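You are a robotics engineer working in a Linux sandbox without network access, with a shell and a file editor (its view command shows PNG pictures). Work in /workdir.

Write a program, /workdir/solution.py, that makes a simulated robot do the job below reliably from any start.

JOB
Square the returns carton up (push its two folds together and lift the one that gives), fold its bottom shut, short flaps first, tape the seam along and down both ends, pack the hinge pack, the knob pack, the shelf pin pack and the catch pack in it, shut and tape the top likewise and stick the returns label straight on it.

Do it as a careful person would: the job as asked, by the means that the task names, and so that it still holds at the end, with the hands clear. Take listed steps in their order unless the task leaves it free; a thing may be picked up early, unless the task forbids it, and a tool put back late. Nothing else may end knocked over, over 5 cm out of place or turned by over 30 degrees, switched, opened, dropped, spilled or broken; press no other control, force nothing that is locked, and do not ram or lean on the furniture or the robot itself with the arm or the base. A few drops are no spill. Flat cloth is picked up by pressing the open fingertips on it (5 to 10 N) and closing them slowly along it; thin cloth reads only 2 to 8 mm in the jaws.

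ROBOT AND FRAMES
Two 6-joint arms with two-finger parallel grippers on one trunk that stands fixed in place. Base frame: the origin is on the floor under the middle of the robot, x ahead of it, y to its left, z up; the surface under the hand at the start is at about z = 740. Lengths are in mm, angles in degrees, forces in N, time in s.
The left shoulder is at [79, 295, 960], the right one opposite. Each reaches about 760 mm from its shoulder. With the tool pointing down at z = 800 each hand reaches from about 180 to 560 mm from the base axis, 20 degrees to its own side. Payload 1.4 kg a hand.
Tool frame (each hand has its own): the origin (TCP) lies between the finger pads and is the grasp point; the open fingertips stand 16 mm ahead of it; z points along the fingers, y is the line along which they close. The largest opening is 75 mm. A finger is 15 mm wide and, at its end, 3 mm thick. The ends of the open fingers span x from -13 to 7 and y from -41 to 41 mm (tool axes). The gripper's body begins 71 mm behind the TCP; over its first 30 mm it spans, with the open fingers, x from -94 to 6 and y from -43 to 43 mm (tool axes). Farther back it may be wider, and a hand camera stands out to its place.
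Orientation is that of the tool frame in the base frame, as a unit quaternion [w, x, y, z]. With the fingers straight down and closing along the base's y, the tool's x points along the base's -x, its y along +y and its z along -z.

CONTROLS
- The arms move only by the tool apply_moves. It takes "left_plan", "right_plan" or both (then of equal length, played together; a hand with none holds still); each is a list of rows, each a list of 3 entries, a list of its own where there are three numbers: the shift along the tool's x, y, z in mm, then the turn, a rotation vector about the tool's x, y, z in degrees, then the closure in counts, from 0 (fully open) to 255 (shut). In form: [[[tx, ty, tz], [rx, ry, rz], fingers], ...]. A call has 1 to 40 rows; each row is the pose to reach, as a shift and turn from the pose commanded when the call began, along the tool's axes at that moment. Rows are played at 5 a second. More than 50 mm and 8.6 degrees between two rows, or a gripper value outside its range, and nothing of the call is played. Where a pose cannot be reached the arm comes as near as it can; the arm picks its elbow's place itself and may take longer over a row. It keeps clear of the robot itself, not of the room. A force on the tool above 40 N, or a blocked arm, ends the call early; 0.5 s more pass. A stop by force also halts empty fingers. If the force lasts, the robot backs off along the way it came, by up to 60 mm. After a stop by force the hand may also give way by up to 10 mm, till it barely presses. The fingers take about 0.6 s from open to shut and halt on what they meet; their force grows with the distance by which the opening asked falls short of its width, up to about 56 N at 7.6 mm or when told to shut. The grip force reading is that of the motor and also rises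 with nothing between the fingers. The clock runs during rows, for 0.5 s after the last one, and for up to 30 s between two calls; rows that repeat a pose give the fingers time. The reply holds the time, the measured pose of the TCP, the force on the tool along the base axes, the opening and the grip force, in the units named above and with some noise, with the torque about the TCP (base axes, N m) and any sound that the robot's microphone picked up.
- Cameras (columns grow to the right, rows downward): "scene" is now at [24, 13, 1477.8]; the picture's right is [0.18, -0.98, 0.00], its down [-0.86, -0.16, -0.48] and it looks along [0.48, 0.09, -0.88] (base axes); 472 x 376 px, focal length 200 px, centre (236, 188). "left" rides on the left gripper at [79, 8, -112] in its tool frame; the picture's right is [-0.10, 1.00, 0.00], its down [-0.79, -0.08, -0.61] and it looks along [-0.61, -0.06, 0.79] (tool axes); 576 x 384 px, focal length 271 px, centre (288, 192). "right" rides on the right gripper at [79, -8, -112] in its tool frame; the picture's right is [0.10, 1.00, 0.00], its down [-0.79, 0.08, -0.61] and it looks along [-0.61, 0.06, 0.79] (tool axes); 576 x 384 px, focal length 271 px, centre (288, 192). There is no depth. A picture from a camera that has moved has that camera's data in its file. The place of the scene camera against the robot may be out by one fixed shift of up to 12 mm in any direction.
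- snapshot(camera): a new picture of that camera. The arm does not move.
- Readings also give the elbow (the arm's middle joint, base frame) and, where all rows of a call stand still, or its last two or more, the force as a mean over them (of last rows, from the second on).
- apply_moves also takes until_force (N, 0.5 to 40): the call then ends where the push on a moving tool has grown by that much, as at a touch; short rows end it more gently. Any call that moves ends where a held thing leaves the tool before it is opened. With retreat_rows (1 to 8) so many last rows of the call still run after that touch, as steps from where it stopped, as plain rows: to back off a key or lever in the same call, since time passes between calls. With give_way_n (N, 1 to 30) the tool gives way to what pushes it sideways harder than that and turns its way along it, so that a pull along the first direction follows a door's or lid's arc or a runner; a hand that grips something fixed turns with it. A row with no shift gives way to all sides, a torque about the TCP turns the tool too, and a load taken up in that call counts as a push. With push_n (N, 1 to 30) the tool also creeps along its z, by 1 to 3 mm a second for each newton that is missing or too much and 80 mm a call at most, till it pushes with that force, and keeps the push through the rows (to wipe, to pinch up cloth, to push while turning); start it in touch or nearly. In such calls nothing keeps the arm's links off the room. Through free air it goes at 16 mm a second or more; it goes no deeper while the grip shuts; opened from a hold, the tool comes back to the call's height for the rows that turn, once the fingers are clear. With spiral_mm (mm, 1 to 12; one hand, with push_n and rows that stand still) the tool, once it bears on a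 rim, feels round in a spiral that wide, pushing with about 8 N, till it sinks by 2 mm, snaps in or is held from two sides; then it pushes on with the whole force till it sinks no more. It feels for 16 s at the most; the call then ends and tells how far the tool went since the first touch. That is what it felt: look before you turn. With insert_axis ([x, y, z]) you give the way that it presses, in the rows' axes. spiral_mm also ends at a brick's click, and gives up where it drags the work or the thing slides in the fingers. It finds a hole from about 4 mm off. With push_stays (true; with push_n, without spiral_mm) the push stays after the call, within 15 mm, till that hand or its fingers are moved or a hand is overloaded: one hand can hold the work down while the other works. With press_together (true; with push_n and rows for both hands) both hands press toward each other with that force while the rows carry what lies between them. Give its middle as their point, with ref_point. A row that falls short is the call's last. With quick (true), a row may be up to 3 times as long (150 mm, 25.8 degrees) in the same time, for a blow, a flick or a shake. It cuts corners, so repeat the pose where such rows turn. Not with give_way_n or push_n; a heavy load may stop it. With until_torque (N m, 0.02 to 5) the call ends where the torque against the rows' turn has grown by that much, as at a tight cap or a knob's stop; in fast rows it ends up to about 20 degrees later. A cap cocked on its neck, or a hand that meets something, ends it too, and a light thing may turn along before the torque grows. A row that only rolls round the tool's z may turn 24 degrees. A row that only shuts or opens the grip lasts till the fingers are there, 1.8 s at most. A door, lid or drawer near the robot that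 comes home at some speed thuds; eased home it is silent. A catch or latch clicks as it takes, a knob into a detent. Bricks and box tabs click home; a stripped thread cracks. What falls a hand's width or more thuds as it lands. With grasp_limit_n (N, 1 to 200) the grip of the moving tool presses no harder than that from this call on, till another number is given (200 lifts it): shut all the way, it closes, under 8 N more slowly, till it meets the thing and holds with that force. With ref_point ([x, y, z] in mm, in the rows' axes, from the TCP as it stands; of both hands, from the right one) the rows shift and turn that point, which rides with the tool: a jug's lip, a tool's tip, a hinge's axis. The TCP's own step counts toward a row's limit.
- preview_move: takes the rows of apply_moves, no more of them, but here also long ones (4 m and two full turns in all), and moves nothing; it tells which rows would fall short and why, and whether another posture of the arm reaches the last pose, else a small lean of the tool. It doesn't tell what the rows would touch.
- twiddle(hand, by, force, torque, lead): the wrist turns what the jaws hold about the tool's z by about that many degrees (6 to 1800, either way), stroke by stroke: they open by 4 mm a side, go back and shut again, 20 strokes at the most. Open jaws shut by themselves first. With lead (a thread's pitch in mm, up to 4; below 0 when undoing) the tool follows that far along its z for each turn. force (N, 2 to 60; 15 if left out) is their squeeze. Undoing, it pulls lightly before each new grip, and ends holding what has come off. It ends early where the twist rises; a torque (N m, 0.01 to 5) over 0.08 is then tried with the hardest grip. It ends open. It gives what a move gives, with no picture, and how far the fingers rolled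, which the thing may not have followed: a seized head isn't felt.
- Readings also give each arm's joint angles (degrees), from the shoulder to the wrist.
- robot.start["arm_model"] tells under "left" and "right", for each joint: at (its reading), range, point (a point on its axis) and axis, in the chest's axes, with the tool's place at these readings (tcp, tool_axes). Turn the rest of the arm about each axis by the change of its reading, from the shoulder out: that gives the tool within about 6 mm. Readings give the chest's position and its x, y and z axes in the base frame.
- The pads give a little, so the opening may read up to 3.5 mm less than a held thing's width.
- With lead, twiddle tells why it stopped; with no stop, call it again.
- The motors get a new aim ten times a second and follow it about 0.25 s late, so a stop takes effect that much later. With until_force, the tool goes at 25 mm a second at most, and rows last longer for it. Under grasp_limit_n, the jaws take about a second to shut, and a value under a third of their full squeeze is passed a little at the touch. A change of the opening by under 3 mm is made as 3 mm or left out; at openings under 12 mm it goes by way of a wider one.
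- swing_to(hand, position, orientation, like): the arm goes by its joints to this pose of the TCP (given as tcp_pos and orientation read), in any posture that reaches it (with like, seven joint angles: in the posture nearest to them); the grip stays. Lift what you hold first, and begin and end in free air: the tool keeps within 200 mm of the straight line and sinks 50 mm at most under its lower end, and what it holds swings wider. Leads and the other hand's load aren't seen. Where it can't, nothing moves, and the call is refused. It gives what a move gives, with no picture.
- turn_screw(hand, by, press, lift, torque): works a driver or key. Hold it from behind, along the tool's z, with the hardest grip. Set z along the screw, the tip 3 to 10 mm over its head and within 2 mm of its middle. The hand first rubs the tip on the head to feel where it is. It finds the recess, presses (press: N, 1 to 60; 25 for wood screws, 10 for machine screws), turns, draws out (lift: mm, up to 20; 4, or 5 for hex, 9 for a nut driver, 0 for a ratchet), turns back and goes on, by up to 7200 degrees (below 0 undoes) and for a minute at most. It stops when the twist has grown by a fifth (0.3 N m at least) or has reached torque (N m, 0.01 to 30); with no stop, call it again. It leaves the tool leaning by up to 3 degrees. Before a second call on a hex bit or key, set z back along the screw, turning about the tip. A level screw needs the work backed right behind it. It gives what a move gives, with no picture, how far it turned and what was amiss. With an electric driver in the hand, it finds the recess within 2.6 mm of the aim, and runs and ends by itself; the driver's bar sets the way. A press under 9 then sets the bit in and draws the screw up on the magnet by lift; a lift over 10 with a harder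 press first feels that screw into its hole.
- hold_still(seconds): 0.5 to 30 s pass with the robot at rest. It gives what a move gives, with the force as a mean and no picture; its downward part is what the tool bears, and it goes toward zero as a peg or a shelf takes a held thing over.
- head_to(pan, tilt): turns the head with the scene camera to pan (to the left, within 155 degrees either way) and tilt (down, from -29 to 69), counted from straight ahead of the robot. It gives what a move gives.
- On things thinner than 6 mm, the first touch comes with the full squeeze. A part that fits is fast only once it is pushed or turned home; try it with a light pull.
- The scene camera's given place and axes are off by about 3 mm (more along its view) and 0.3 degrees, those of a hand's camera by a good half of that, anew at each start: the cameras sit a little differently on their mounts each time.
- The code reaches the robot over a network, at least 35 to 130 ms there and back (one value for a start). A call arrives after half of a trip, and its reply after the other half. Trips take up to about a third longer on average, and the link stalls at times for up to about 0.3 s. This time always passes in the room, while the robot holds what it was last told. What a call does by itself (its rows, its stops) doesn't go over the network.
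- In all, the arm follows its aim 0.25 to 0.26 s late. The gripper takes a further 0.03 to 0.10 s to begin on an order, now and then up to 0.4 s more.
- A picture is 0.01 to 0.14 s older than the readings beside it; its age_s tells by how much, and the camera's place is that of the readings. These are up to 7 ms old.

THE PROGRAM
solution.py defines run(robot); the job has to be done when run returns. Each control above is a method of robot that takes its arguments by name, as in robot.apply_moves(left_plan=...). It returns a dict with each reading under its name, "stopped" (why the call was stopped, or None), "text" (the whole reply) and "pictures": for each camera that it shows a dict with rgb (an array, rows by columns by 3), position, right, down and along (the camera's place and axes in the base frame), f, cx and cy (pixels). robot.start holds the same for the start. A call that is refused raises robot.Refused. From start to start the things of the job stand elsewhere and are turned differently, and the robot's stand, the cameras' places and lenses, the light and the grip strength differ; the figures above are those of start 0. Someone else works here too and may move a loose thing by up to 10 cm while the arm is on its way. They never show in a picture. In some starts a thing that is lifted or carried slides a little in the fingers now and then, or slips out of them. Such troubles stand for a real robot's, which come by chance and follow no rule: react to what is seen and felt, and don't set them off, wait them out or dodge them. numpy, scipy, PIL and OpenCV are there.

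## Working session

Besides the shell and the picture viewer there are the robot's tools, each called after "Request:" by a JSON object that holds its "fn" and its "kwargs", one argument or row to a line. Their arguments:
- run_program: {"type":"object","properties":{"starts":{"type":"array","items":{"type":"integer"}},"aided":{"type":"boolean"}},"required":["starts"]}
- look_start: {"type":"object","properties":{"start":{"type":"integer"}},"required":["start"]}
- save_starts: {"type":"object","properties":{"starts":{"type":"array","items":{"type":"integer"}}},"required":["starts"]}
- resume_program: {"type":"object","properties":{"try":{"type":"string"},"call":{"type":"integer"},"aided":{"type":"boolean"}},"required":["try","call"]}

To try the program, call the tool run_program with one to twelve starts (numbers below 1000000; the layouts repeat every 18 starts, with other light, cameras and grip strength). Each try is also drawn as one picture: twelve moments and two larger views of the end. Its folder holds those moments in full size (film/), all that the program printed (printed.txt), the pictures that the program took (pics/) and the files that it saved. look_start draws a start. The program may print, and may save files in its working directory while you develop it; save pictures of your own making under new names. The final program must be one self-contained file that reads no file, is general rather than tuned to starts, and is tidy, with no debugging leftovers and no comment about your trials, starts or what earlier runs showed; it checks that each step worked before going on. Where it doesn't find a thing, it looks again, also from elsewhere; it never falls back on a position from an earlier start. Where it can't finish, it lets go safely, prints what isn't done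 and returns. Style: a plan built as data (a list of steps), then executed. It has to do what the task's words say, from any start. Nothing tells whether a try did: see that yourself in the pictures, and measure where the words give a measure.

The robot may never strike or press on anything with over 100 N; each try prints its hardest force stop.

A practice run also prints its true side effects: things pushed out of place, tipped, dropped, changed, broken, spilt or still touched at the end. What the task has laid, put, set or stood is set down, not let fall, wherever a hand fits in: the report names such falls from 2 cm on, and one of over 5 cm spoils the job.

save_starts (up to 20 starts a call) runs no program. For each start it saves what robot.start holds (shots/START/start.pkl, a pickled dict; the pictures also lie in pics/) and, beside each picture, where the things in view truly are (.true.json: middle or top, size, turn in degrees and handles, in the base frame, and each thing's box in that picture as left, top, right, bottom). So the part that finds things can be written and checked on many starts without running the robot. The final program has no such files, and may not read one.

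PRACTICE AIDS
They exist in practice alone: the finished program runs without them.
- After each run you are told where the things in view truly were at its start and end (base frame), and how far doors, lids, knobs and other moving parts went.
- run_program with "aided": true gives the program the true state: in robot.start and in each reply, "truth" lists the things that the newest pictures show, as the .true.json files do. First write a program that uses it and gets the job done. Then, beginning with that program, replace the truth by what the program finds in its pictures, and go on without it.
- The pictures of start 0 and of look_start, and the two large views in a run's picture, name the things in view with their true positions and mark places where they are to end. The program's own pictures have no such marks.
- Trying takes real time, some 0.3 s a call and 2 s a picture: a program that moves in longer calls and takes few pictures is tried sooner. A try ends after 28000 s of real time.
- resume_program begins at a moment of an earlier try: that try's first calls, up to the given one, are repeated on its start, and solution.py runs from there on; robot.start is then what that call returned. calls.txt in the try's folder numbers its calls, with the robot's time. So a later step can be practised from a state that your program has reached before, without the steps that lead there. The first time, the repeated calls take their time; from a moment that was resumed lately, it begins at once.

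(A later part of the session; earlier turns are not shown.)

```bash
cd /workdir; cat src/d_things.py src/e_plan.py
```

```text
from c_rig import *


# ---------------------------------------------------------------- the things of the job

TABLE = 740.0
TRUNK = [Block(Pose((30, 0, 885)), (240, 810, 30)), Block(Pose((15, 5, 1200)), (40, 40, 640))]


def box(middle, size, sides=4):
    return Block(Pose(middle), size, sides)


class Thing:
    """Something on the table. In its own frame, the blocks parts cover it, and the edges of the blocks shown are
    those that pictures show. It has its colour about its point mark, and its looks may be turned by up to turn."""
    parts = shown = colour = None
    mark, turn, weight, balance = np.zeros(3), 180, 0.0, np.zeros(3)
    spread, sure = (8, 8, 6), 0.68

    def __init__(self, name, pose):
        self.name, self.pose = name, pose

    def at(self, pose):
        twin = copy.copy(self)
        twin.pose = pose
        return twin

    def changed(self, x):
        return self.at(self.pose.turned(Z, x[2], self.pose.p) + (x[0], x[1], 0))

    def variants(self):
        """The ways in which it may lie after a fall."""
        return [self]

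    def blocks(self):
        return [block.at(self.pose) for block in self.parts]

    def looks(self):
        return [block.at(self.pose) for block in self.shown] if self.shown else self.blocks()

    def balls(self, spacing=25.0):
        return np.vstack([block.balls(spacing) for block in self.blocks()])


class Table(Thing):
    """The table, and the wall along its left edge."""
    parts = [box((0, 0, -50), (900, 2000, 100)), box((0, 720, 300), (1400, 100, 1200))]
    shown, turn, sure = [box((0, 0, -12), (700, 1300, 24))], 3, 0.5


class Leaflet(Thing):
    shown = [Block(Pose((0, -20, 2), rot(X, -30)), (420, 3, 300))]
    parts = shown + [box((0, 30, 0), (420, 60, 130))]
    colour, turn = (0.28, -0.19, -0.23), 45


class Feeder(Thing):
    LABEL = box((0, -26.5, 38), (76, 114, 0.4))
    parts = [box((0, 3.5, -0.5), (119, 107, 73)), LABEL]
    colour = (-0.47, -0.25, -0.32)


class Pack(Thing):
    turn, squeeze = 90, 22

    def __init__(self, name, size, colour):
        super().__init__(name, Pose(Z * (TABLE + size[2] / 2)))
        self.size, self.width, self.colour, self.parts = vec(*size), size[1], colour, [box((0, 0, 0), size)]

    def variants(self):
        length, width, height = sorted(self.size, reverse=True)
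        packs = [Pack(self.name, size, self.colour)
                 for size in ((length, width, height), (length, height, width), (width, height, length))]
        return [pack.at(level(*self.pose.p[:2], pack.pose.p[2], self.pose.yaw)) for pack in packs]


class Label(Thing):
    """Its origin is where it is held. As an obstacle it is as thick as its free end may droop."""
    parts, shown, width = [box((0, 43, -25), (76, 114, 50))], [box((0, 43, 0), (76, 114, 0.4))], 0
    colour, mark, sure = (0.4, -0.21, -0.26), vec(0, 43, 0), 0.5


class Gun(Thing):
    """x runs from the handle to the roller, and z is up while the gun lies on its side plate."""
    ROLLER = vec(141, -50.5, 0)
    weight, balance, width, squeeze = 5.0, vec(10, -5, 0), 22, 200
    parts = [box((-90, -18.5, 0), (129, 22, 34)), box((36, 9, 0), (109, 72, 58)), box((36, 9, 0), (72, 109, 58)),
             box((108, -22, 0), (36, 50, 58)), box((141, -45, 0), (24, 35, 58))]
    shown = [box((36.5, 9, 1.3), (107, 107, 47.5), 24), box((36.5, 9, 25.3), (72, 72, 0.4), 18),
             box((140.5, -51, 1.5), (24, 24, 51), 10), Block(Pose((-93.5, -18.5, 0), rot(Y, 90)), (33, 22, 121), 8)]
    colour, mark = (-0.1, 0.55, -0.21), vec(36, 9, 25)

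    def variants(self):
        return [self.at(level(*self.pose.p[:2], TABLE + 29, self.pose.yaw) @ Pose(R=rot(X, roll))) for roll in (0, 180)]


class Carton(Thing):
    """x runs along the seam, z toward the upper end; the origin is midway between the walls.

    lean is the angle by which it is out of square, with the wall at +y shifted toward +x.
    angles holds how far each flap (end, kind, side) is folded in; taped tells whether the upper ones are fixed."""
    FLAP, SPAN = 81.0, (150, 216)
    SHORT, LONG = 0, 1
    sure, taped = 0.56, False

    def __init__(self, name):
        super().__init__(name, Pose(Z * (TABLE + 6.5), rot(X, 90)))
        self.lean, self.guesses = 88.0, []
        self.angles = {key: 0.0 for key in itertools.product((1, -1), (self.SHORT, self.LONG), (1, -1))}

    @property
    def spread(self):
        return (8, 8, 5, 2, 12, 5, 5, 5, 5)[:3 if self.lean > 83 else 9 if self.lean < 25 else 5]

    def at(self, pose):
        twin = super().at(pose)
        twin.angles = dict(self.angles)
        return twin

    def changed(self, x):
        """After x, y and the turn may come changes of the height, the lean and the upper flaps' angles."""
        twin, (rise, lean, *flaps) = super().changed(x), np.r_[x[3:], np.zeros(9 - len(x))]
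        twin.lean += lean
        lying, u = abs(self.pose.R[2, 1]), self.pose.R[:, 0]
        twin.pose += Z * rise + lying * 80 * (Z * (cosd(twin.lean) - cosd(self.lean)) + u * (sind(twin.lean) - sind(self.lean)))
        for key, angle in zip(self.angles, [] if self.taped else flaps):
            twin.angles[key] += angle
        return twin

    def variants(self):
        return [self, *self.guesses]

    def sheared(self, lean):
        return self.changed(vec(0, 0, 0, 0, lean - self.lean))

    def folded(self, kind):
        """The lesser angle of a pair of flaps of the upper end."""
        return min(self.angles[1, kind, side] for side in (1, -1))

    def wall(self, kind, side):
        """A wall's frame: the origin is in its middle, x is the carton's z, z its outward normal."""
        slanted = rot(Z, -self.lean)
        out = side * (slanted @ X, Y)[kind]
        middle = side * (110 * X, slanted @ Y * 80)[kind] + 2 * out
        return self.pose @ Pose(middle, np.column_stack([Z, np.cross(out, Z), out]))

    def flap(self, end, kind, side, angle=None):
        """A flap's frame: the origin is mid-hinge, x runs out along it, z is its outward normal."""
        angle = self.angles[end, kind, side] if angle is None else angle
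        return self.wall(kind, side) @ Pose(X * end * (49, 53)[kind], rot(Z, 90 - 90 * end) @ rot(Y, angle))

    def leaf(self, key, angle=None):
        return Block(self.flap(*key, angle) @ Pose(X * self.FLAP / 2), (self.FLAP, self.SPAN[key[1]], 4))

    def fold(self, kind, angle, end=1):
        self.angles.update({(end, kind, side): angle for side in (1, -1)})

    def flip(self):
        """Counts the other end as the upper one."""
        self.pose, self.taped = self.pose @ Pose(R=rot(X, 180)), False
        self.angles = {(end, kind, side): self.angles[-end, kind, side * (1 - 2 * kind)] for end, kind, side in self.angles}

    def blocks(self, *without):
        walls = [Block(self.wall(kind, side), ((98, 164, 4), (106, 224, 4))[kind])
                 for kind in (self.SHORT, self.LONG) for side in (1, -1)]
        return walls + [self.leaf(key) for key in self.angles if key not in without]
from d_things import *


# ---------------------------------------------------------------- planning

FAR = 40.0


def attitudes():
    """Tool orientations all over the lower hemisphere and a little beyond."""
    ways = [(lean, swing, roll) for lean in range(0, 101, 10)
            for swing in np.linspace(0, 360, max(1, round(30 * sind(lean))), endpoint=False)
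            for roll in range(0, 360, 15)]
    lean, swing, roll = np.array(ways).T
    return rot(Z, swing) @ rot(Y, -lean) @ rot(Z, roll - swing) @ DOWN


ATTITUDES = attitudes()


def clearance(balls, blocks, others=None):
    """The least gap, up to FAR, between each set of balls and the blocks or other balls."""
    flat = balls.reshape(-1, 4)
    gaps = np.full(len(flat), FAR)
    *places, radii = flat.T.copy()
    low, high = places - (radii + FAR), places + (radii + FAR)

    def near(a, b):
        close = (high[2] > a[2]) & (low[2] < b[2])
        for k in (0, 1):
            close &= (high[k] > a[k]) & (low[k] < b[k])
        return np.flatnonzero(close)

    for block in blocks:
        reach = np.abs(block.pose.R) @ block.half
        some = near(block.pose.p - reach, block.pose.p + reach)
        if len(some):
            gaps[some] = np.minimum(gaps[some], block.gaps(flat[some]))
    sizes = np.digitize(others[:, 3], (3, 12, 20, 40, 52, 60, 65, 70)) if others is not None else ()
    for part in [others[sizes == size] for size in set(sizes)]:
        some = near((part[:, :3] - part[:, 3:]).min(axis=0), (part[:, :3] + part[:, 3:]).max(axis=0))
        distance, nearest = spatial.cKDTree(part[:, :3]).query(flat[some, :3], distance_upper_bound=FAR + 90)
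        gaps[some] = np.minimum(gaps[some], distance - part[nearest % len(part), 3] - flat[some, 3])
    return gaps.reshape(balls.shape[:-1]).min(axis=-1)


def strain(room, gap):
    """The cost of a posture that is short of joint room or of clearance."""
    return np.maximum(0, 18 - room) ** 2 / 8 + np.maximum(0, 16 - gap) ** 2 / 4 + 1e3 * ((room < 3) | (gap < 2))


class Stage:
    """Tool poses that would all do at one moment, with a cost for each and what is in the way then.

    The hand must also have room when it is moved by each of the shifts, and with a load that it has yet to take.
    It may come nearer by leeway where what is in the way gives."""

    def __init__(self, poses, cost, blocks, gap=0.0, others=None, shifts=(), load=np.zeros((0, 4)), leeway=0):
        self.poses, self.cost, self.blocks, self.gap, self.others = poses[:], cost, blocks, gap, others
        self.shifts, self.load, self.leeway = [np.zeros(3), *shifts], load, leeway

    def clearance(self, hand, q):
        tool = np.vstack([hand.tool(self.gap, touching=True), self.load])
        return self.leeway + np.concatenate([clearance(hand.arm.outline(q[k:k + 300], tool), self.blocks, self.others)
                                             for k in range(0, len(q), 300)])


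def choose(hand, stages, keep=250, smooth=1.0):
    """The best pose of each stage, such that the arm moves little between them, and the worst cost."""
    layers = []
    for stage in stages:
        q, room = map(np.array, zip(*[hand.arm.inverse(stage.poses + shift) for shift in stage.shifts]))
        cost = stage.cost + strain(room.min(axis=0), FAR)
        best = np.argsort(cost)[:keep * 3]
        cost = cost[best] + strain(90, np.min([stage.clearance(hand, shifted[best]) for shifted in q], axis=0))
        order = np.argsort(cost)[:keep]
        layers.append((best[order], q[0, best[order]], cost[order]))
    total, back = layers[0][2], []
    for (_, before, _), (_, q, cost) in zip(layers, layers[1:]):
        sums = total + smooth * ((q[:, None] - before) ** 2).sum(-1) / 100
        back.append(sums.argmin(axis=1))
        total = cost + sums.min(axis=1)
    picks = [total.argmin()]
    for links in reversed(back):
        picks.insert(0, links[picks[0]])
    return ([stage.poses[layer[0][k]] for stage, layer, k in zip(stages, layers, picks)],
            max(layer[2][k] for layer, k in zip(layers, picks)))


def rate(hand, stages, keep=2000):
    """For stages whose poses go together by their index, as with a grip that is kept: the cost of each index."""
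    postures = [[hand.arm.inverse(stage.poses + shift) for shift in stage.shifts] for stage in stages]
    rooms = [np.min([room for _, room in shifted], axis=0) for shifted in postures]
    cost = sum(stage.cost for stage in stages) + strain(np.min(rooms, axis=0), FAR)
    best, gaps = np.argsort(cost)[:np.clip((cost < 1e3).sum(), 1, keep)], np.zeros(len(cost))
    gaps[best] = np.min([stage.clearance(hand, q[best]) for stage, shifted in zip(stages, postures) for q, _ in shifted], axis=0)
    return cost + strain(90, gaps)


def ever_closer(stages):
    """Tries for a plan: first with the full margins round the arm, then with less of them."""
    for extra in (0, 4, 4):
        for stage in stages:
            stage.leeway += extra
        yield


def route(hand, goal, tool, blocks, others):
    """Postures that lead from the hand's aim to the goal posture, clear of everything; None if none is found."""
    arm = hand.arm
    start = arm.inverse(hand.aim.pose)[0]
    ends = arm.outline(np.array([start, goal]), tool)
    slack = clearance(ends, blocks, others)
    if slack[1] < -8 or arm.room(goal) < 1:
        return None

    def length(a, b):
        return np.abs((a - b) * (1.5, 1.5, 1.2, 1, 1, 0.8)).max(axis=-1) + 0.1 * norm(a - b)

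    def free(q, wanted):
        balls = arm.outline(q, tool)
        moved = norm(balls[:, None, :, :3] - ends[..., :3])[..., :len(tool)].mean(axis=-1)
        need = np.minimum(wanted, (slack - 1 + 0.15 * moved).min(axis=1))
        return clearance(balls, blocks, others) >= need

    def joined(a, b, wanted):
        return free(line(a, b, 3 + int(length(a, b) / 4))[1:-1], wanted).all()

    rng = np.random.default_rng(0)
    for wanted, count in ((25, 150), (25, 500), (12, 500), (4, 500)):
        if joined(start, goal, wanted):
            return [goal]
        vias = start + (goal - start) * rng.uniform(0, 1, (count, 1))
        vias += (rng.normal(size=(count, 6)) * (20, 20, 25, 30, 25, 25) - (0, 18, 5, 0, 0, 0)) * rng.uniform(
            0.2, 1.3, (count, 1))
        shifted = [arm.inverse(arm.forward(end) + rng.normal(size=(count // 4, 3)) * 90)[0] for end in (start, goal)]
        vias = np.vstack([vias, *shifted])
        vias = vias[arm.room(vias) > 8]
        vias = vias[free(vias, wanted + 10)]
        outward, inward = [], []
        for via in vias[np.argsort(length(start, vias) + length(vias, goal))][:count // 4]:
            first, second = joined(start, via, wanted), joined(via, goal, wanted)
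            if first and second:
                return [via, goal]
            outward += [via] * bool(first)
            inward += [via] * bool(second)
        pairs = sorted(itertools.product(outward, inward),
                       key=lambda p: length(start, p[0]) + length(*p) + length(p[1], goal))
        for a, b in pairs[::1 + len(pairs) // 60]:
            if joined(a, b, wanted):
                return [a, b, goal]
    return None


class Bench(Rig):
    """The robot with what it knows of the things before it."""

    def __init__(self, robot):
        super().__init__(robot)
        self.things = []

    def blocks(self, *without):
        without += self.left.thing, self.right.thing
        return TRUNK + [block for thing in self.things if thing not in without for block in thing.blocks()]

    def plan(self, hand, stages, what, **options):
        for _ in ever_closer(stages):
            poses, cost = choose(hand, stages, **options)
            if cost < 1e3:
                return poses
        raise NoRoom(f"the {hand.name} hand has no room to {what}")

    def plan_grip(self, stages, what, hands=None):
        """The hand and its poses that suit all the stages best."""
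        for _ in ever_closer(stages):
            cost, hand = min(((rate(hand, stages), hand) for hand in hands or self.hands), key=lambda option: option[0].min())
            if cost.min() < 1e3:
                return hand, [stage.poses[cost.argmin()] for stage in stages]
        raise NoRoom(f"no hand has room to {what}")

    def travel(self, hand, pose, gap=None, rest=2, without=()):
        """Takes the hand to the pose through free air."""
        gap = hand.aim.gap if gap is None else gap
        tool = hand.tool(hand.gap if hand.thing else gap)
        postures = route(hand, hand.arm.inverse(pose)[0], tool, self.blocks(*without), self.other(hand).outline())
        if postures is None:
            raise Failure(f"no free way for the {hand.name} hand")
        ways, before = [], hand.arm.inverse(hand.aim.pose)[0]
        for q in postures:
            poses = hand.arm.forward(line(before, q, 60))
            steps = [poses[k].distance(poses[k + 1]) for k in range(59)]
            count = math.ceil(max(np.max(steps, axis=0) * 59 / (40, 8)) + 0.01)
            ways += [Way(hand.arm.forward(posture), gap) for posture in line(before, q, count + 1)[1:]]
            ways += ways[-1:] * (rest if q is postures[-1] else 1)
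            before = q
        self.play({hand: ways}, {})
        if hand.adrift:
            self.anchor(hand)
```

```bash
cd /workdir; cat src/f_see.py src/g_fit.py
```

```text
from e_plan import *


# ---------------------------------------------------------------- pictures

DIRECTIONS = 12
OPPONENTS = np.float32([[0.33, 1.2, 0], [0.33, -1.2, 1], [0.33, 0, -1]])


def shades(rgb):
    return np.log(np.float32(rgb) + 12) @ OPPONENTS


def nudged(pose, change):
    """The pose after a shift and a turn along its own axes."""
    return pose @ Pose(change[:3], from_rotvec(change[3:]))


class Picture:
    """A picture, where its camera truly was, and in which of its pixels the robot may hide the subject."""

    def __init__(self, shot, camera, rig, subject):
        self.rgb, self.camera, self.f = shot["rgb"], camera, shot["f"]
        self.centre = vec(shot["cx"], shot["cy"]) - 0.5
        told = np.column_stack([shot["right"], shot["down"], shot["along"]])
        self.told = Pose(shot["position"], Rotation.from_matrix(told).as_matrix())
        self.hand = dict(zip(HANDS, rig.hands)).get(camera)
        if self.hand:
            self.q = self.hand.posture() - self.hand.offset
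            self.mount = self.hand.nominal.forward(self.hand.q).inv() @ self.told
        self.pose = nudged(self.hand.pose() @ self.mount if self.hand else self.told, rig.lenses[camera])
        self.tint = rig.tints[camera]
        self.clear = np.ones(self.rgb.shape[:2], np.uint8)
        self.hide(TRUNK[0].balls(60), 5)
        for hand in rig.hands:
            between_pads = hand is self.hand and subject is not None and subject is hand.thing
            for balls in hand.arm.parts(hand.posture(), hand.gap)[2 * between_pads:]:
                self.hide(balls, 3 if hand is self.hand else 10)

    def project(self, points):
        seen = (points - self.pose.p) @ self.pose.R
        return self.centre + self.f * seen[..., :2] / np.maximum(seen[..., 2:], 1e-3)

    def hide(self, balls, margin):
        ring = self.pose.R @ rot(Z, np.arange(0, 360, 45)) @ X
        points = (balls[:, None, :3] + ring * (1.1 * balls[:, None, 3:] + margin)).reshape(-1, 3)
        points = points[(points - self.pose.p) @ self.pose.R[:, 2] > 12]
        if len(points):
            cv2.fillConvexPoly(self.clear, cv2.convexHull(self.project(points).astype(np.int32)), 0)

    def read(self, image, pixels, smooth=cv2.INTER_LINEAR):
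        """The image's values at the pixels, and zero beyond its edges."""
        flat = np.clip(pixels, -9, 9999).astype(np.float32).reshape(-1, 2)
        rows = np.resize(flat, (len(flat) // 1000 + 1, 1000, 2))
        values = cv2.remap(image, rows, None, smooth).reshape(rows.size // 2, -1)[:len(flat)]
        return values.reshape(pixels.shape[:-1] + image.shape[2:])

    def shows(self, pixels):
        return self.read(self.clear, pixels, cv2.INTER_NEAREST) > 0

    def colours(self, points):
        """Brightness, redness and yellowness at the points, counted from the table's, and which points are shown."""
        pixels = self.project(points)
        return shades(self.read(self.rgb, pixels)) - self.tint, self.shows(pixels)

    def halved(self):
        small = copy.copy(self)
        vars(small).pop("edges", None), vars(small).pop("wide_edges", None)
        small.rgb, small.clear = cv2.pyrDown(self.rgb), self.clear[::2, ::2].copy()
        small.f, small.centre = self.f / 2, self.centre / 2
        return small

    def coarse(self, point, size):
        """The picture shrunk till a pixel covers about that size at the point."""
        return self.halved.coarse(point, size) if 1.5 * norm(point - self.pose.p) < size * self.f else self

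    def edges(self):
        """Thin lines along the picture's edges: one image for each direction, one below the other."""
        colours = np.sqrt(np.float32(self.rgb) + 20) @ OPPONENTS
        across, along = np.mgrid[-5:6, -5:6][::-1]
        lines = []
        for angle in np.arange(DIRECTIONS) * 180 / DIRECTIONS:
            u, v = across * cosd(angle) + along * sind(angle), along * cosd(angle) - across * sind(angle)
            bell = np.exp(-u * u / 1.3 - v * v / 8)
            step = cv2.transform(cv2.filter2D(colours, -1, u * bell / (u * u * bell).sum()) ** 2, np.ones((1, 3)))
            step = np.log1p(step / (3 * np.median(step[::5, ::5]) + 1e-3))
            ridge = np.exp(-u * u / 8 - v * v / 1.3)
            lines.append(np.clip((step - cv2.filter2D(step, -1, ridge / ridge.sum())) * 250, 0, 255).astype(np.uint8))
        return np.vstack(lines)

    def wide_edges(self):
        """The same lines widened, counted from their mean, and zero where the robot is."""
        wide = cv2.GaussianBlur(cv2.dilate(self.edges, np.ones((2, 2))), (0, 0), 0.8).reshape(DIRECTIONS, *self.clear.shape)
        return ((wide - np.float32(wide.mean())) * self.clear / 2).astype(np.int16)


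# ---------------------------------------------------------------- finding the arms' and cameras' errors

CELL, PATCH = 1.5, 44
MAP = np.stack(np.meshgrid(np.arange(130, 790, CELL), np.arange(-800, 560, CELL), TABLE, indexing="ij"), -1)[:, :, 0]


def blurred(image, sigma, mask):
    return cv2.GaussianBlur(image * mask, (0, 0), sigma) / (cv2.GaussianBlur(mask, (0, 0), sigma) + 1e-4)


def grain(picture):
    """A map of the table's faint grain as the picture shows it; zero where it shows something else."""
    pixels = picture.project(MAP)
    shade = picture.read(np.log(picture.rgb.mean(axis=2, dtype=np.float32) + 10), pixels, cv2.INTER_CUBIC)
    steep = norm(MAP - picture.pose.p) < 2.6 * (picture.pose.p[2] - TABLE)
    mask = cv2.erode(np.float32(picture.shows(pixels) & steep), np.ones((5, 5)))
    for _ in range(2):
        detail = (blurred(shade, 0.8, mask) - blurred(shade, 4, mask)) * mask
        mask = mask * cv2.erode(np.float32(np.abs(detail) < 0.07), np.ones((7, 7)))
    return detail * mask / np.sqrt(blurred(detail ** 2, 8, mask) + 2e-5)


def matches(first, second, reach):
    """Patches of one map that are found in the other: both places, and how sharply each direction is fixed."""
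    both = cv2.blur(np.float32(first != 0), (PATCH, PATCH)) * cv2.blur(np.float32(second != 0), (PATCH, PATCH))
    edge = PATCH // 2 + reach
    for row, column in np.argwhere(both[edge:-edge:24, edge:-edge:24] > 0.4) * 24 + edge:
        patch = first[row - PATCH // 2:row + PATCH // 2, column - PATCH // 2:column + PATCH // 2]
        fit = cv2.matchTemplate(second[row - edge:row + edge, column - edge:column + edge], patch, cv2.TM_CCORR)
        fit /= PATCH ** 2
        a, b = np.unravel_index(fit.argmax(), fit.shape)
        if fit[a, b] < 0.25 or not (0 < a < 2 * reach and 0 < b < 2 * reach):
            continue
        top = fit[a - 1:a + 2, b - 1:b + 2]
        skew = (top[0, 2] + top[2, 0] - top[0, 0] - top[2, 2]) / 4
        bend = np.array([[top[:, 1] @ (-1, 2, -1), skew], [skew, top[1] @ (-1, 2, -1)]])
        if np.linalg.eigvalsh(bend)[0] > 1e-3:
            shift = np.linalg.solve(bend, vec(top[2, 1] - top[0, 1], top[1, 2] - top[1, 0]) / 2) + (a, b) - reach
            yield MAP[row, column], MAP[row, column] + CELL * vec(*shift, 0), np.linalg.cholesky(bend)


def calibrate(rig, pictures, covers):
    """Finds the errors of the trunk, arms and cameras with which the pictures agree on the table's bare grain."""
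    bare = clearance(dots(MAP)[..., None, :], covers) > 32
    bases = [hand.arm.base for hand in rig.hands]
    lens, base, joints = [1.5] * 3 + [0.17] * 3, [4, 2, 1] + [0.2] * 3, [1, 1, 1, 1.5, 1.5, 2]
    spread = np.array([[0, 0, 1, 0.1, 0.2, 0.8], [7] * 3 + [0.35] * 3] + [lens, base, joints] * 2
                      + [[0.05, 0.08, 0.06, 0.12, 0.12, 0.15]] * len(pictures))

    def poses(x):
        """Sets the errors in the rig, and returns where the cameras were by them."""
        trunk, rig.lenses["scene"], *errors = x.reshape(-1, 6) * spread
        for k, hand in enumerate(rig.hands):
            rig.lenses[hand.name], shift, hand.offset = errors[3 * k:3 * k + 3]
            hand.arm.base = nudged(Pose(960 * Z), trunk) @ nudged(bases[k] - 960 * Z, shift)
        return [nudged(p.hand.arm.forward(p.q + p.hand.offset + play) @ p.mount if p.hand else p.told,
                       rig.lenses[p.camera]) for p, play in zip(pictures, errors[6:])]

    def misfit(x):
        found = poses(x)
        seen = Pose([pose.p for pose in found], [pose.R for pose in found])[pairs]
        ways = spin(seen.R, rays)
        spots = seen.p[..., :2] + ways[..., :2] / ways[..., 2:] * (TABLE - seen.p[..., 2:])
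        return ((spots[:, :1] - spots[:, 1:]) @ sharpness).ravel() * 5

    x = np.zeros(spread.size)
    for reach, scales in ((28, (30, 15, 8, 4, 3)), (12, (6, 3, 2)), (5, (2, 1.5, 1))):
        maps = [grain(picture) * bare for picture in pictures]
        pairs, rays, sharpness = map(np.array, zip(*[
            ((i, j), (pictures[i].pose.inv() @ a, pictures[j].pose.inv() @ b), sharp)
            for i, j in itertools.combinations(range(len(maps)), 2) for a, b, sharp in matches(maps[i], maps[j], reach)]))
        start, before = x, misfit(x)
        slope = np.column_stack([misfit(x + 0.01 * step) - before for step in np.eye(len(x))]) / 0.01
        for scale in np.repeat(scales, 4):
            off = norm((before + slope @ (x - start)).reshape(-1, 2))
            weighted = slope.T * np.repeat(0.3 / (1 + (off / scale) ** 2) ** 2, 2)
            x = np.linalg.solve(weighted @ slope + np.eye(len(x)), weighted @ (slope @ start - before))
        for picture, pose in zip(pictures, poses(x)):
            picture.pose = pose
    for hand in rig.hands:
        hand.aim.pose = hand.pose()
from f_see import *


# ---------------------------------------------------------------- fitting shapes to pictures

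@functools.cache
def prism(half, sides):
    """A block's faces (normals, distances), and points on its edges with the edges' directions and faces."""
    turns = np.arange(sides) * 360 / sides
    normals = np.vstack([rot(Z, turns) @ X, Z, -Z])
    corners = rot(Z, turns + 180 / sides) @ X / cosd(180 / sides) * half
    up = Z * half[2]
    edges = [(corners[k] - up, corners[k] + up, k, (k + 1) % sides) for k in range(sides)]
    edges += [(corners[k - 1] + end * up, corners[k] + end * up, k, face)
              for k in range(sides) for end, face in ((1, sides), (-1, sides + 1))]
    marks = [(a + (b - a) * (k + 0.5) / count, unit(b - a), faces) for a, b, *faces in edges
             for count in [round(norm(b - a) / 9)] for k in range(count)]
    reach = (np.vstack([corners + up, corners - up]) @ normals.T).max(axis=0)
    return normals, reach, *map(np.array, zip(*marks))


def hidden(points, eye, block):
    """Whether the block lies between the eye and each point."""
    normals, reach = prism(tuple(block.half), block.sides)[:2]
    back = block.pose.inv()
    start, end = normals @ (back @ eye) - reach + 0.4, (back @ points) @ normals.T - reach + 0.4
    cut = start / (start - end + 1e-9)
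    return np.where(start > end, cut, 0).max(axis=1) < np.where(start > end, 1, np.minimum(cut, 1)).min(axis=1)


def unscreened(points, picture, screens):
    """Which points the picture shows with none of the blocks before them."""
    return picture.shows(picture.project(points)) & ~np.any([hidden(points, picture.pose.p, block) for block in screens], axis=0)


def outline(blocks, picture, screens=()):
    """Points on the blocks' edges that the picture can show, the edges' directions, and each point's block."""
    found = []
    for k, block in enumerate(blocks):
        normals, reach, points, ways, faces = prism(tuple(block.half), block.sides)
        facing = (normals @ (block.pose.inv() @ picture.pose.p) > reach)[faces]
        sharp = (normals[faces[:, 0]] * normals[faces[:, 1]]).sum(axis=1) < 0.5
        keep = (facing.sum(axis=1) == 1) | facing.all(axis=1) & sharp
        found.append((block.pose @ points[keep], ways[keep] @ block.pose.R.T, np.full(keep.sum(), k)))
    points, ways, owners = map(np.concatenate, zip(*found))
    keep = (points - picture.pose.p) @ picture.pose.R[:, 2] > 30
    for block in [*blocks, *screens]:
        keep[keep] = ~hidden(points[keep], picture.pose.p, block)
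    points, ways = points[keep], ways[keep]
    along = picture.project(points + ways) - picture.project(points)
    return points, unit(along[:, ::-1] * (1, -1) + 1e-9), owners[keep]


def layers(across):
    """Which of a picture's edge images holds the edges that are square to each direction."""
    return np.round(heading(across) * DIRECTIONS / 180).astype(int) % DIRECTIONS


def search(blocks, picture, shifts, screens):
    """How much better than chance the picture shows the blocks' edges after each of the shifts along y and x."""
    points, across, _ = outline(blocks, picture, screens)
    every = slice(None, None, 1 + len(points) // 150)
    lens = np.array([picture.f * X, picture.f * Y, Z]) + np.outer((*picture.centre, 0), Z)
    step, total = shifts[1] - shifts[0], np.zeros((len(shifts),) * 2, np.float32)
    for point, layer in zip(points[every], layers(across[every])):
        mapping = lens @ picture.pose.R.T @ np.column_stack([X * step, Y * step, point + shifts[0] * (X + Y) - picture.pose.p])
        total += cv2.warpPerspective(picture.wide_edges[layer], mapping, total.shape, flags=cv2.WARP_INVERSE_MAP)
    return total / (127 * (len(points[every]) + 10))


def refine(shape, spread, pictures, screens=(), widths=(5, 3, 1.5)):
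    """Finds the numbers x, which are zero to within spread, with which the blocks shape(x) lie on the pictures' edges.

    Returns them, the share of the edges that is seen where it should be, and how well each number is fixed."""
    spread = np.array(spread, float)
    x, offsets = 0 * spread, np.linspace(-3, 3, 37)
    for width in widths:
        blocks = shape(x)
        moves = [[b.pose @ a.pose.inv() for a, b in zip(blocks, shape(x + 0.1 * step))] for step in np.eye(len(x))]
        moves = Pose([[move.p for move in row] for row in moves], [[move.R for move in row] for row in moves])
        slopes, strengths = [], []
        for picture in pictures:
            picture = picture.coarse(blocks[0].pose.p, width / 2)
            points, across, owners = outline(blocks, picture, screens)
            pixels = picture.project(points)
            size = np.hypot(0.6, width * picture.f / norm(points - picture.pose.p))[:, None]
            probes = pixels[:, None] + across[:, None] * (size * offsets)[..., None]
            shown = picture.shows(probes)
            strength = picture.read(picture.edges, probes + np.outer(layers(across), (0, len(picture.rgb)))[:, None])
            slope = ((picture.project(moves[:, owners] @ points) - pixels) * across).sum(axis=-1).T / 0.1
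            slopes.append((slope / size)[shown[:, 12:25].all(axis=1)])
            strengths.append(((strength / 255) ** 2 * shown * size)[shown[:, 12:25].all(axis=1)])
        slopes, strengths = np.vstack(slopes), np.vstack(strengths)
        change = 0 * x
        for _ in range(12):
            votes = strengths * np.exp(-0.5 * (offsets - (slopes @ change)[:, None]) ** 2)
            votes /= votes.sum(axis=1, keepdims=True) + 1
            firmness = 0.3 * slopes.T * votes.sum(axis=1) @ slopes + np.diag(spread ** -2.0)
            change = np.linalg.solve(firmness, 0.3 * slopes.T @ votes @ offsets - x / spread ** 2)
        x = x + change
    return x, votes.sum() / (len(votes) + 5), np.sqrt(np.diag(np.linalg.inv(firmness)))


def support(block, pictures, screens):
    """How much better than chance the pictures show the block's edges."""
    total, count = 0.0, 30
    for picture in pictures:
        picture = picture.coarse(block.pose.p, 3)
        points, across, _ = outline([block], picture, screens)
        pixels = picture.project(points)
        columns, rows = np.round(pixels[picture.shows(pixels)]).astype(int).T
        total += picture.wide_edges[layers(across[picture.shows(pixels)]), rows, columns].sum()
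        count += len(rows)
    return total / (127 * count)


def likeness(picture, points, colour):
    """How nearly the picture shows the colour at each point, and which points it shows."""
    found, shown = picture.colours(points)
    return np.exp(-(((found - colour) / (0.7, 0.16, 0.16)) ** 2).sum(axis=-1)) * shown, shown


def peaks(score, count):
    """The rows and columns of the highest summits."""
    summits = np.where(score == ndimage.maximum_filter(score, 11), score, -np.inf)
    return np.unravel_index(np.argsort(-summits, axis=None)[:count], score.shape)


def spots_of(thing, pictures, table, others, count):
    """The places on the table, clear of the other blocks, that show most of the thing's colour."""
    places = MAP[::4, ::4] + Z * ((thing.pose @ thing.mark)[2] - TABLE)
    found, shown = np.sum([likeness(picture, places, thing.colour) for picture in pictures], axis=0)
    free = (clearance(dots(places)[..., None, :], others) > 10) & (table.gaps(dots(MAP[::4, ::4])) < 1)
    score = cv2.GaussianBlur(found / (shown + 0.5) * free, (0, 0), min(12, norm(thing.parts[0].half) / 16)) * free
    return places[peaks(score, count)]


def best_views(thing, pictures, count):
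    points = np.vstack([block.balls(50)[:, :3] for block in thing.looks()])
    return sorted(pictures, key=lambda p: -p.shows(p.project(points)).mean() ** 2 * np.sqrt(
        p.f / max(300, norm(p.pose.p - thing.pose.p))))[:count]


def fit(thing, pictures, screens):
    """The thing moved onto the edges near it, and how surely the pictures show it there."""
    x, share, _ = refine(lambda x: thing.changed(x).looks(), thing.spread, pictures, screens)
    thing = thing.changed(x)
    balls = np.vstack([block.balls(12 if thing.colour else 30) for block in thing.looks()])
    seen = [balls[unscreened(balls[:, :3], picture, screens), :3] for picture in pictures]
    share *= min(1, 4 * max(map(len, seen)) / len(balls)) * (0.75 if clearance(balls, screens) < -7 else 1)
    if thing.colour:
        found = sum(likeness(picture, points, thing.colour)[0].sum() for picture, points in zip(pictures, seen))
        share *= min(1, 0.3 + found / (sum(map(len, seen)) + 1) / 0.04)
    return thing, share


def likeliest(options):
    """Of fits (thing, share), the first one unless another is clearly better."""
    best = max(options, key=lambda option: option[1])
    return best if best[1] > options[0][1] + 0.04 else options[0]


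def hunt(thing, pictures, screens, spot, reach, views=3):
    """Looks for the thing with its mark within reach of the spot."""
    size = max(norm(block.pose.p - thing.pose @ thing.mark) + norm(block.half) for block in thing.looks())
    step, turn = 3.0 if size < 150 else 5.0, thing.turn
    shifts, mark, options = np.arange(-reach, reach + 1, step), vec(*spot[:2], (thing.pose @ thing.mark)[2]), []
    chosen = [picture.coarse(mark, step) for picture in
              best_views(thing.at(placed(thing.mark, mark, thing.pose.R)), pictures, views)]
    for angle in np.linspace(-turn, turn, 1 + 2 * math.ceil(math.radians(turn) * size / (2.5 * step))):
        twin = thing.at(placed(thing.mark, mark, rot(Z, angle) @ thing.pose.R))
        score = sum(search(twin.looks(), picture, shifts, screens) for picture in chosen)
        options += [(score[row, column], twin.at(twin.pose + (shifts[column], shifts[row], 0)))
                    for row, column in zip(*peaks(score, 3))]
    tried = []
    for _, twin in sorted(options, key=lambda option: -option[0]):
        if len(tried) < 4 and all(max(twin.pose.distance(other.pose)) > 15 for other in tried):
            tried.append(twin)
    return max((fit(twin, best_views(twin, pictures, 2 * views), screens) for twin in tried), key=lambda option: option[1])
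```

```bash
cd /workdir; cat src/h_look.py src/j_run.py
```

```text
from g_fit import *


# ---------------------------------------------------------------- looking

# Postures from which the hands' cameras see the table in overlapping views, with all joints well apart.
VIEWS = {"left": [(57, 29, 93, 76, 126, 49), (-7, -35, 135, 50, 63, 75), (-7, -32, 146, 46, 55, 90),
                  (38, 39, 102, -21, 42, 96), (40, 49, 55, 70, 40, -2), (50, 46, 63, 70, 110, -85),
                  (52, 7, 135, -21, 99, -103)],
         "right": [(38, 35, 75, 48, 44, 33), (-50, 6, 148, 22, 20, 102), (-84, -2, 137, 21, 45, 107),
                   (15, 27, 97, 77, 137, 39), (78, -35, 145, 74, 150, -40), (42, 15, 116, 23, 75, -105),
                   (-8, 4, 111, 63, 80, -23)]}
CLEARLY = 0.68
CAMERA, SIGHT = vec(79, 0, -113), unit((-0.3, 0, 0.95))

PACKS = {"hinge pack": ((85, 52, 40), (-0.6, -0.41, -0.52)), "knob pack": ((70, 50, 38), (-0.6, -0.55, 0)),
         "shelf pin pack": ((80, 45, 30), (-0.6, 0.6, -0.16)), "catch pack": ((65, 50, 35), (-0.5, 0.39, 0.27))}


class Unseen(Thing):
    """The space that the hands keep out of while the things on the table are not known."""
    parts = [box((450, 0, 780), (600, 1800, 76)), box((630, -150, 873), (200, 700, 280)),
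             box((400, 450, 1100), (1200, 100, 900))]


class Eyes(Bench):
    """Finds the things and keeps track of them."""

    def __init__(self, robot):
        super().__init__(robot)
        self.table, self.leaflet = Table("table", Pose(Z * TABLE)), Leaflet("leaflet", level(0, 0, TABLE + 133, -90))
        self.carton, self.feeder = Carton("carton"), Feeder("label feeder", Pose(Z * (TABLE + 37)))
        self.gun = Gun("tape gun", Pose(Z * (TABLE + 29)))
        self.packs = {name: Pack(name, *looks) for name, looks in PACKS.items()}

    def picture(self, camera, subject=None):
        return Picture(self.robot.snapshot(camera=camera)["pictures"][camera], camera, self, subject)

    def pictures_of(self, thing):
        """New pictures from the scene camera and from each hand's camera that has the thing in view."""
        rays = [hand.pose().inv() @ thing.balls(60)[:, :3] - CAMERA for hand in self.hands]
        return [self.picture("scene")] + [self.picture(hand.name, thing) for hand, ray in zip(self.hands, rays)
                                          if np.mean((unit(ray) @ SIGHT > 0.8) & (norm(ray) < 520)) > 0.15]

    def screens(self, thing):
        return [block for other in self.things if other not in (thing, self.table) for block in other.looks()]

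    def aside(self, *hands):
        """Takes the hands high up, out of the scene camera's view."""
        for hand in hands or self.hands:
            pose = hand.arm.forward(vec(0, -30, 75, 60, 90, 0))
            if max(hand.aim.pose.distance(pose)) > 5:
                self.travel(hand, pose, rest=0)

    def tour(self):
        """Pictures of the whole table from the hands' cameras, and last from the scene camera."""
        pictures, unseen = [], Unseen("unseen", Pose())
        self.things.append(unseen)
        self.aside(self.right)
        for hand in self.hands:
            for view in VIEWS[hand.name]:
                pose = hand.arm.forward(vec(*view))
                if clearance(hand.outline(pose, 75), self.blocks()) > 4:
                    self.travel(hand, pose, None if hand.thing else 75)
                    pictures.append(self.picture(hand.name))
            self.aside(hand)
        self.things.remove(unseen)
        return pictures + [self.picture("scene")]

    def peek(self, target, toward=-Z, distances=(250, 300, 350), hands=None):
        """A picture of the target from a hand's camera that looks about in the given direction."""
        rays = ATTITUDES @ SIGHT
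        off = np.degrees(np.arccos(np.clip(rays @ unit(toward), -1, 1)))
        index, distance = grid(np.flatnonzero(off < 45), distances)
        index = index.astype(int)
        poses = placed(CAMERA, target - rays[index] * distance[:, None], ATTITUDES[index])
        stage = Stage(poses, off[index] ** 2 / 40 + (distance - distances[0]) / 20, self.blocks(), 75, leeway=-15)
        hand, (pose,) = self.plan_grip([stage], "look", hands)
        self.aside(self.other(hand))
        self.travel(hand, pose, None if hand.thing else 75)
        return self.picture(hand.name)

    def spots(self, thing, pictures):
        return spots_of(thing, pictures, self.table.looks()[0], self.screens(thing), 3)

    def find(self, thing, pictures, variants):
        """Searches the whole table for the thing. True if the pictures surely show it."""
        others, options = self.screens(thing), []
        for twin in variants:
            if not thing.colour:
                found, _ = hunt(twin, pictures[-1:], others, (500, -180), 300)
                options.append(fit(found, best_views(found, pictures, 6), others))
                continue
            for spot in self.spots(twin, pictures):
                options.append(hunt(twin, pictures, others, spot, 20 + 0.6 * norm(twin.parts[0].half)))
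                if options[-1][1] > CLEARLY + 0.08:
                    break
        return self.accept(thing, *likeliest(options), pictures)

    def accept(self, thing, found, share, pictures):
        if share > thing.sure:
            vars(thing).update(vars(found))
        return share > thing.sure

    def survey(self):
        self.robot.head_to(pan=-10, tilt=62)
        self.things = []
        pictures = self.tour()
        for camera, tint in self.tints.items():
            seen = [picture.colours(MAP[40:300:6, 120:780:6]) for picture in pictures if picture.camera == camera]
            tint += np.median(np.vstack([colours[shown] for colours, shown in seen]), axis=0)
        self.find(self.carton, pictures[-1:], [self.carton])
        calibrate(self, pictures, self.carton.blocks())
        for thing in (self.table, self.carton, self.leaflet, self.feeder, self.gun, *self.packs.values()):
            if not self.find(thing, pictures, [thing]):
                self.seek(thing, pictures)
            self.things.append(thing)
        self.carton.turn = 60

    def glance(self, thing):
        """Corrects the thing's pose from new pictures, with the hands where they are. True if it is seen."""
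        pictures = self.pictures_of(thing)
        return self.accept(thing, *fit(thing, pictures, self.screens(thing)), pictures)

    def follows(self, thing):
        """Whether the scene camera sees the thing about so, whichever way it is tilted."""
        x, share, _ = refine(lambda x: thing.at(nudged(thing.pose, x)).looks(), (6, 6, 6, 4, 3, 3), [self.picture("scene")],
                             self.screens(self.carton), (8, 5, 3, 1.5))
        self.watch(f"follows {share:.2f} {np.round(x)}")
        return share > 0.5

    def look(self, thing):
        """Finds the thing anew: at its place, near it, and at last from elsewhere. Returns how it has moved."""
        before, pictures, screens = thing.pose, self.pictures_of(thing), self.screens(thing)
        options = [fit(thing, pictures, screens)]
        if options[0][1] < CLEARLY:
            for twin in thing.variants():
                found, share = hunt(twin, pictures, screens, twin.pose @ twin.mark, 125)
                options.append((found, share - 0.05 * (found.pose.distance(twin.pose)[0] > 30)))
        if not self.accept(thing, *likeliest(options), pictures):
            self.seek(thing)
            raise Moved(f"the {thing.name} had to be looked for")
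        return thing.pose @ before.inv()

    def seek(self, thing, pictures=()):
        """Looks for the thing with the hands out of the way, then closely at likely spots, and at last all over."""
        self.aside()
        pictures = [*pictures, self.picture("scene")]
        if self.find(thing, pictures, thing.variants()):
            return
        for spot in self.spots(thing, pictures) if thing.colour and self.leaflet in self.things else ():
            with contextlib.suppress(Failure):
                pictures.insert(0, self.peek(spot))
                if self.find(thing, pictures, thing.variants()):
                    return
        if not self.find(thing, self.tour(), thing.variants()):
            raise Failure(f"the {thing.name} is not to be seen")

    def look_at_flaps(self):
        """Finds the carton and its upper flaps, however far these are from where they should be."""
        carton, angles = self.carton, np.arange(-24, 93, 4)
        self.look(carton)
        if carton.taped:
            return
        pictures, screens = self.pictures_of(carton), self.screens(carton)
        covered = max(carton.angles[1, Carton.LONG, side] for side in (1, -1)) > 20
        for key in itertools.product([1], (Carton.SHORT, Carton.LONG)[int(covered):], (1, -1)):
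            others = carton.blocks(key) + screens
            score = np.array([support(carton.leaf(key, angle), pictures, others) for angle in angles])
            if score.max() > max(0.33, score[np.abs(angles - carton.angles[key]) < 7].max(initial=0) + 0.15):
                carton.angles[key] = float(angles[score.argmax()])

    def sees_inside(self, pack):
        """Whether a look into the open carton shows the pack's colour."""
        x, y = grid(range(-104, 105, 3), range(-76, 77, 3))
        points = self.carton.pose @ np.column_stack([x, y, np.full(len(x), -10)])
        found, _ = likeness(self.peek(points.mean(axis=0), -Z, (300, 330, 360), [self.right]), points, pack.colour)
        return (found > 0.3).sum() > 10

    def lies_outside(self, pack):
        """Whether a search of the table finds the pack, and elsewhere than in the carton."""
        with contextlib.suppress(Failure):
            self.seek(pack)
            return (np.abs(self.carton.pose.inv() @ pack.pose.p)[:2] > (110, 80)).any()
        return False

    def bare_of_tape(self):
        """The parts of the carton's upper seam and end walls on which no tape is seen."""
        carton, across = self.carton, np.outer((-9, -3, 3, 9, -58, -46, 46, 58), Y)

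        def covered(picture, stations):
            colours, shown = picture.colours(carton.pose @ (stations[:, None] + across))
            redder = colours[:, :4, 1].mean(axis=1) - colours[:, 4:, 1].mean(axis=1)
            return (redder > 0.06) & shown.all(axis=1)

        bare = []
        for name, stations, out, hand in (("seam", line((-100, 0, 55), (100, 0, 55), 11), Z, self.left),
                                          ("left end", line((-114, 0, 42), (-114, 0, 22), 3), -X, self.left),
                                          ("right end", line((114, 0, 42), (114, 0, 22), 3), X, self.right)):
            seen = covered(self.picture("scene"), stations) if out is Z else np.zeros(len(stations), bool)
            for steep in (0.8, 0.4):
                if not seen.all():
                    seen |= covered(self.peek(carton.pose @ stations.mean(axis=0), -carton.pose.R @ (out + Z * steep),
                                              (200, 250, 300), [hand]), stations)
            bare += [name] * int((~seen).sum() > 1)
        return bare

    def confirm(self, thing, *poses):
        """The poses, which were planned for the thing, adjusted to where it is now."""
        before, parts = thing.pose, thing.parts
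        change = self.look(thing)
        shift, turn = before.distance(thing.pose)
        if shift > 12 or turn > 8 or thing.parts is not parts:
            raise Moved(f"the {thing.name} has moved")
        return [change @ pose for pose in poses]

    def check_grip(self, hand, least=0):
        """Finds how the held thing sits in the jaws. Returns its slip in mm and degrees, unless that is under least."""
        thing, tool, before = hand.thing, hand.pose(), hand.grip
        pictures, screens = self.pictures_of(thing), self.screens(thing)
        options = []
        for along, out, pitch in [(0, 0, 0), *itertools.product((-12, 0, 12), (0, 12), (-16, 0, 16))]:
            def held(x):
                return thing.at(nudged(tool, x + (along, 0, out, 0, pitch, 0)) @ before.inv())

            x, share, _ = refine(lambda x: held(x).looks(), (8, 3, 8, 2, 8, 3), pictures, screens, (8, 5, 3, 1.5))
            options.append((share, held(x), np.hypot(*held(x).pose.distance(thing.pose))))
            if share > 0.75:
                break
        share, found, slip = max(options, key=lambda option: option[0] - option[2] / 300)
        if slip >= least and self.accept(thing, found, share, pictures):
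            hand.hold(thing, thing.pose.inv() @ tool)
        return before.distance(hand.grip)
from i_steps import *


# ---------------------------------------------------------------- the plan and its execution

# Each step: what it does, and its actions. An action skips what is done already and checks its own result.
PLAN = [
    ("find the things", [("survey",)]),
    ("lay the tape gun ready", [("park_gun",)]),
    ("square the carton up", [("make_room",), ("slide",), ("square",)]),
    ("stand it bottom up", [("stand_up",)]),
    ("fold the bottom shut", [("shift", 134), ("tip_short",), ("fold_short", 142),
                              ("fold_long", 1), ("fold_long", -1), ("crease_long",)]),
    ("tape the bottom", [("shift", 134), ("tape",)]),
    ("turn the carton over", [("turn_over",)]),
    *[(f"pack the {name}", [("stow", name)]) for name in SLOTS],
    ("fold the top shut", [("shift", 55), ("tip_short",), ("fold_short", 134),
                           ("fold_long", 1), ("fold_long", -1), ("crease_long",)]),
    ("tape the top", [("shift", 55), ("tape",)]),
    ("stick the label on", [("take_label",), ("stick_label",), ("inspect_label",)]),
    ("put the tape gun back", [("return_gun",)]),
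]
ATTEMPTS = 6


class Worker(Job):
    """Carries out steps, and starts a step afresh when something has gone wrong in it."""

    def __init__(self, robot):
        super().__init__(robot)
        self.lost = []

    def withdraw(self, hand):
        """Takes the push off, opens empty fingers a little, and backs off the way that has most room."""
        now = hand.pose()
        gap = hand.aim.gap if hand.thing else min(75, hand.gap + 16)
        self.go(hand, Way(now, gap), rest=2)
        ways = unit(np.array([Z, Z - now.R[:, 2], -now.R[:, 2]]))
        stages = [Stage(now + ways * far, 0, self.blocks(*self.lost), gap, leeway=15) for far in (20, 40, 60)]
        cost = sum(rate(hand, [stage]) for stage in stages)
        if hand.arm.inverse(now + ways[cost.argmin()] * 60)[1] > 3:
            self.go(hand, now + ways[cost.argmin()] * 60, step=15, rest=1)

    def free_hands(self):
        """Notes what has been dropped, takes the hands off the work, and sets down what they still hold."""
        for hand in self.hands:
            if not hand.thing:
                hand.let_go()
            elif abs(hand.gap + 2 - hand.thing.width) > 8:
                self.lost.append(hand.thing)
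                hand.let_go()
        for hand in self.hands:
            self.withdraw(hand)
        for hand in self.hands:
            if hand.thing in self.things:
                self.aside(self.other(hand))
                self.put(hand, hand.thing.rest)
        self.aside()

    def recover(self):
        self.free_hands()
        if self.carton in self.things:
            self.look(self.carton)
            if self.carton.pose.R[2, 2] > 0.9:
                self.look_at_flaps()
        while self.lost:
            thing = self.lost[-1]
            if isinstance(thing, Pack) and self.carton.pose.R[2, 2] > 0.9 and norm(thing.pose.p - self.carton.pose.p) < 260:
                if self.sees_inside(thing) or not self.lies_outside(thing):
                    self.things.remove(thing)
            elif thing in self.things:
                self.seek(thing)
            self.lost.pop()

    def act(self, action, *details):
        getattr(self, action)(*details)
        self.carton.guesses = []

    def carry_out(self, words, actions):
        for attempt in range(ATTEMPTS):
            try:
                if attempt:
                    self.recover()
                for action in actions:
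                    self.act(*action)
                return True
            except (Failure, self.robot.Refused) as trouble:
                print(f"{words}: {trouble}")
        return False

    def work(self, plan):
        """Returns the steps that are not done."""
        left = list(plan)
        while left and self.carry_out(*left[0]):
            left.pop(0)
        self.carry_out("take the hands away", [("free_hands" if left else "aside",)])
        return left


def run(robot):
    left = Worker(robot).work(PLAN)
    print("Not done: " + "; ".join(words for words, _ in left) if left else "The job is done.")
```

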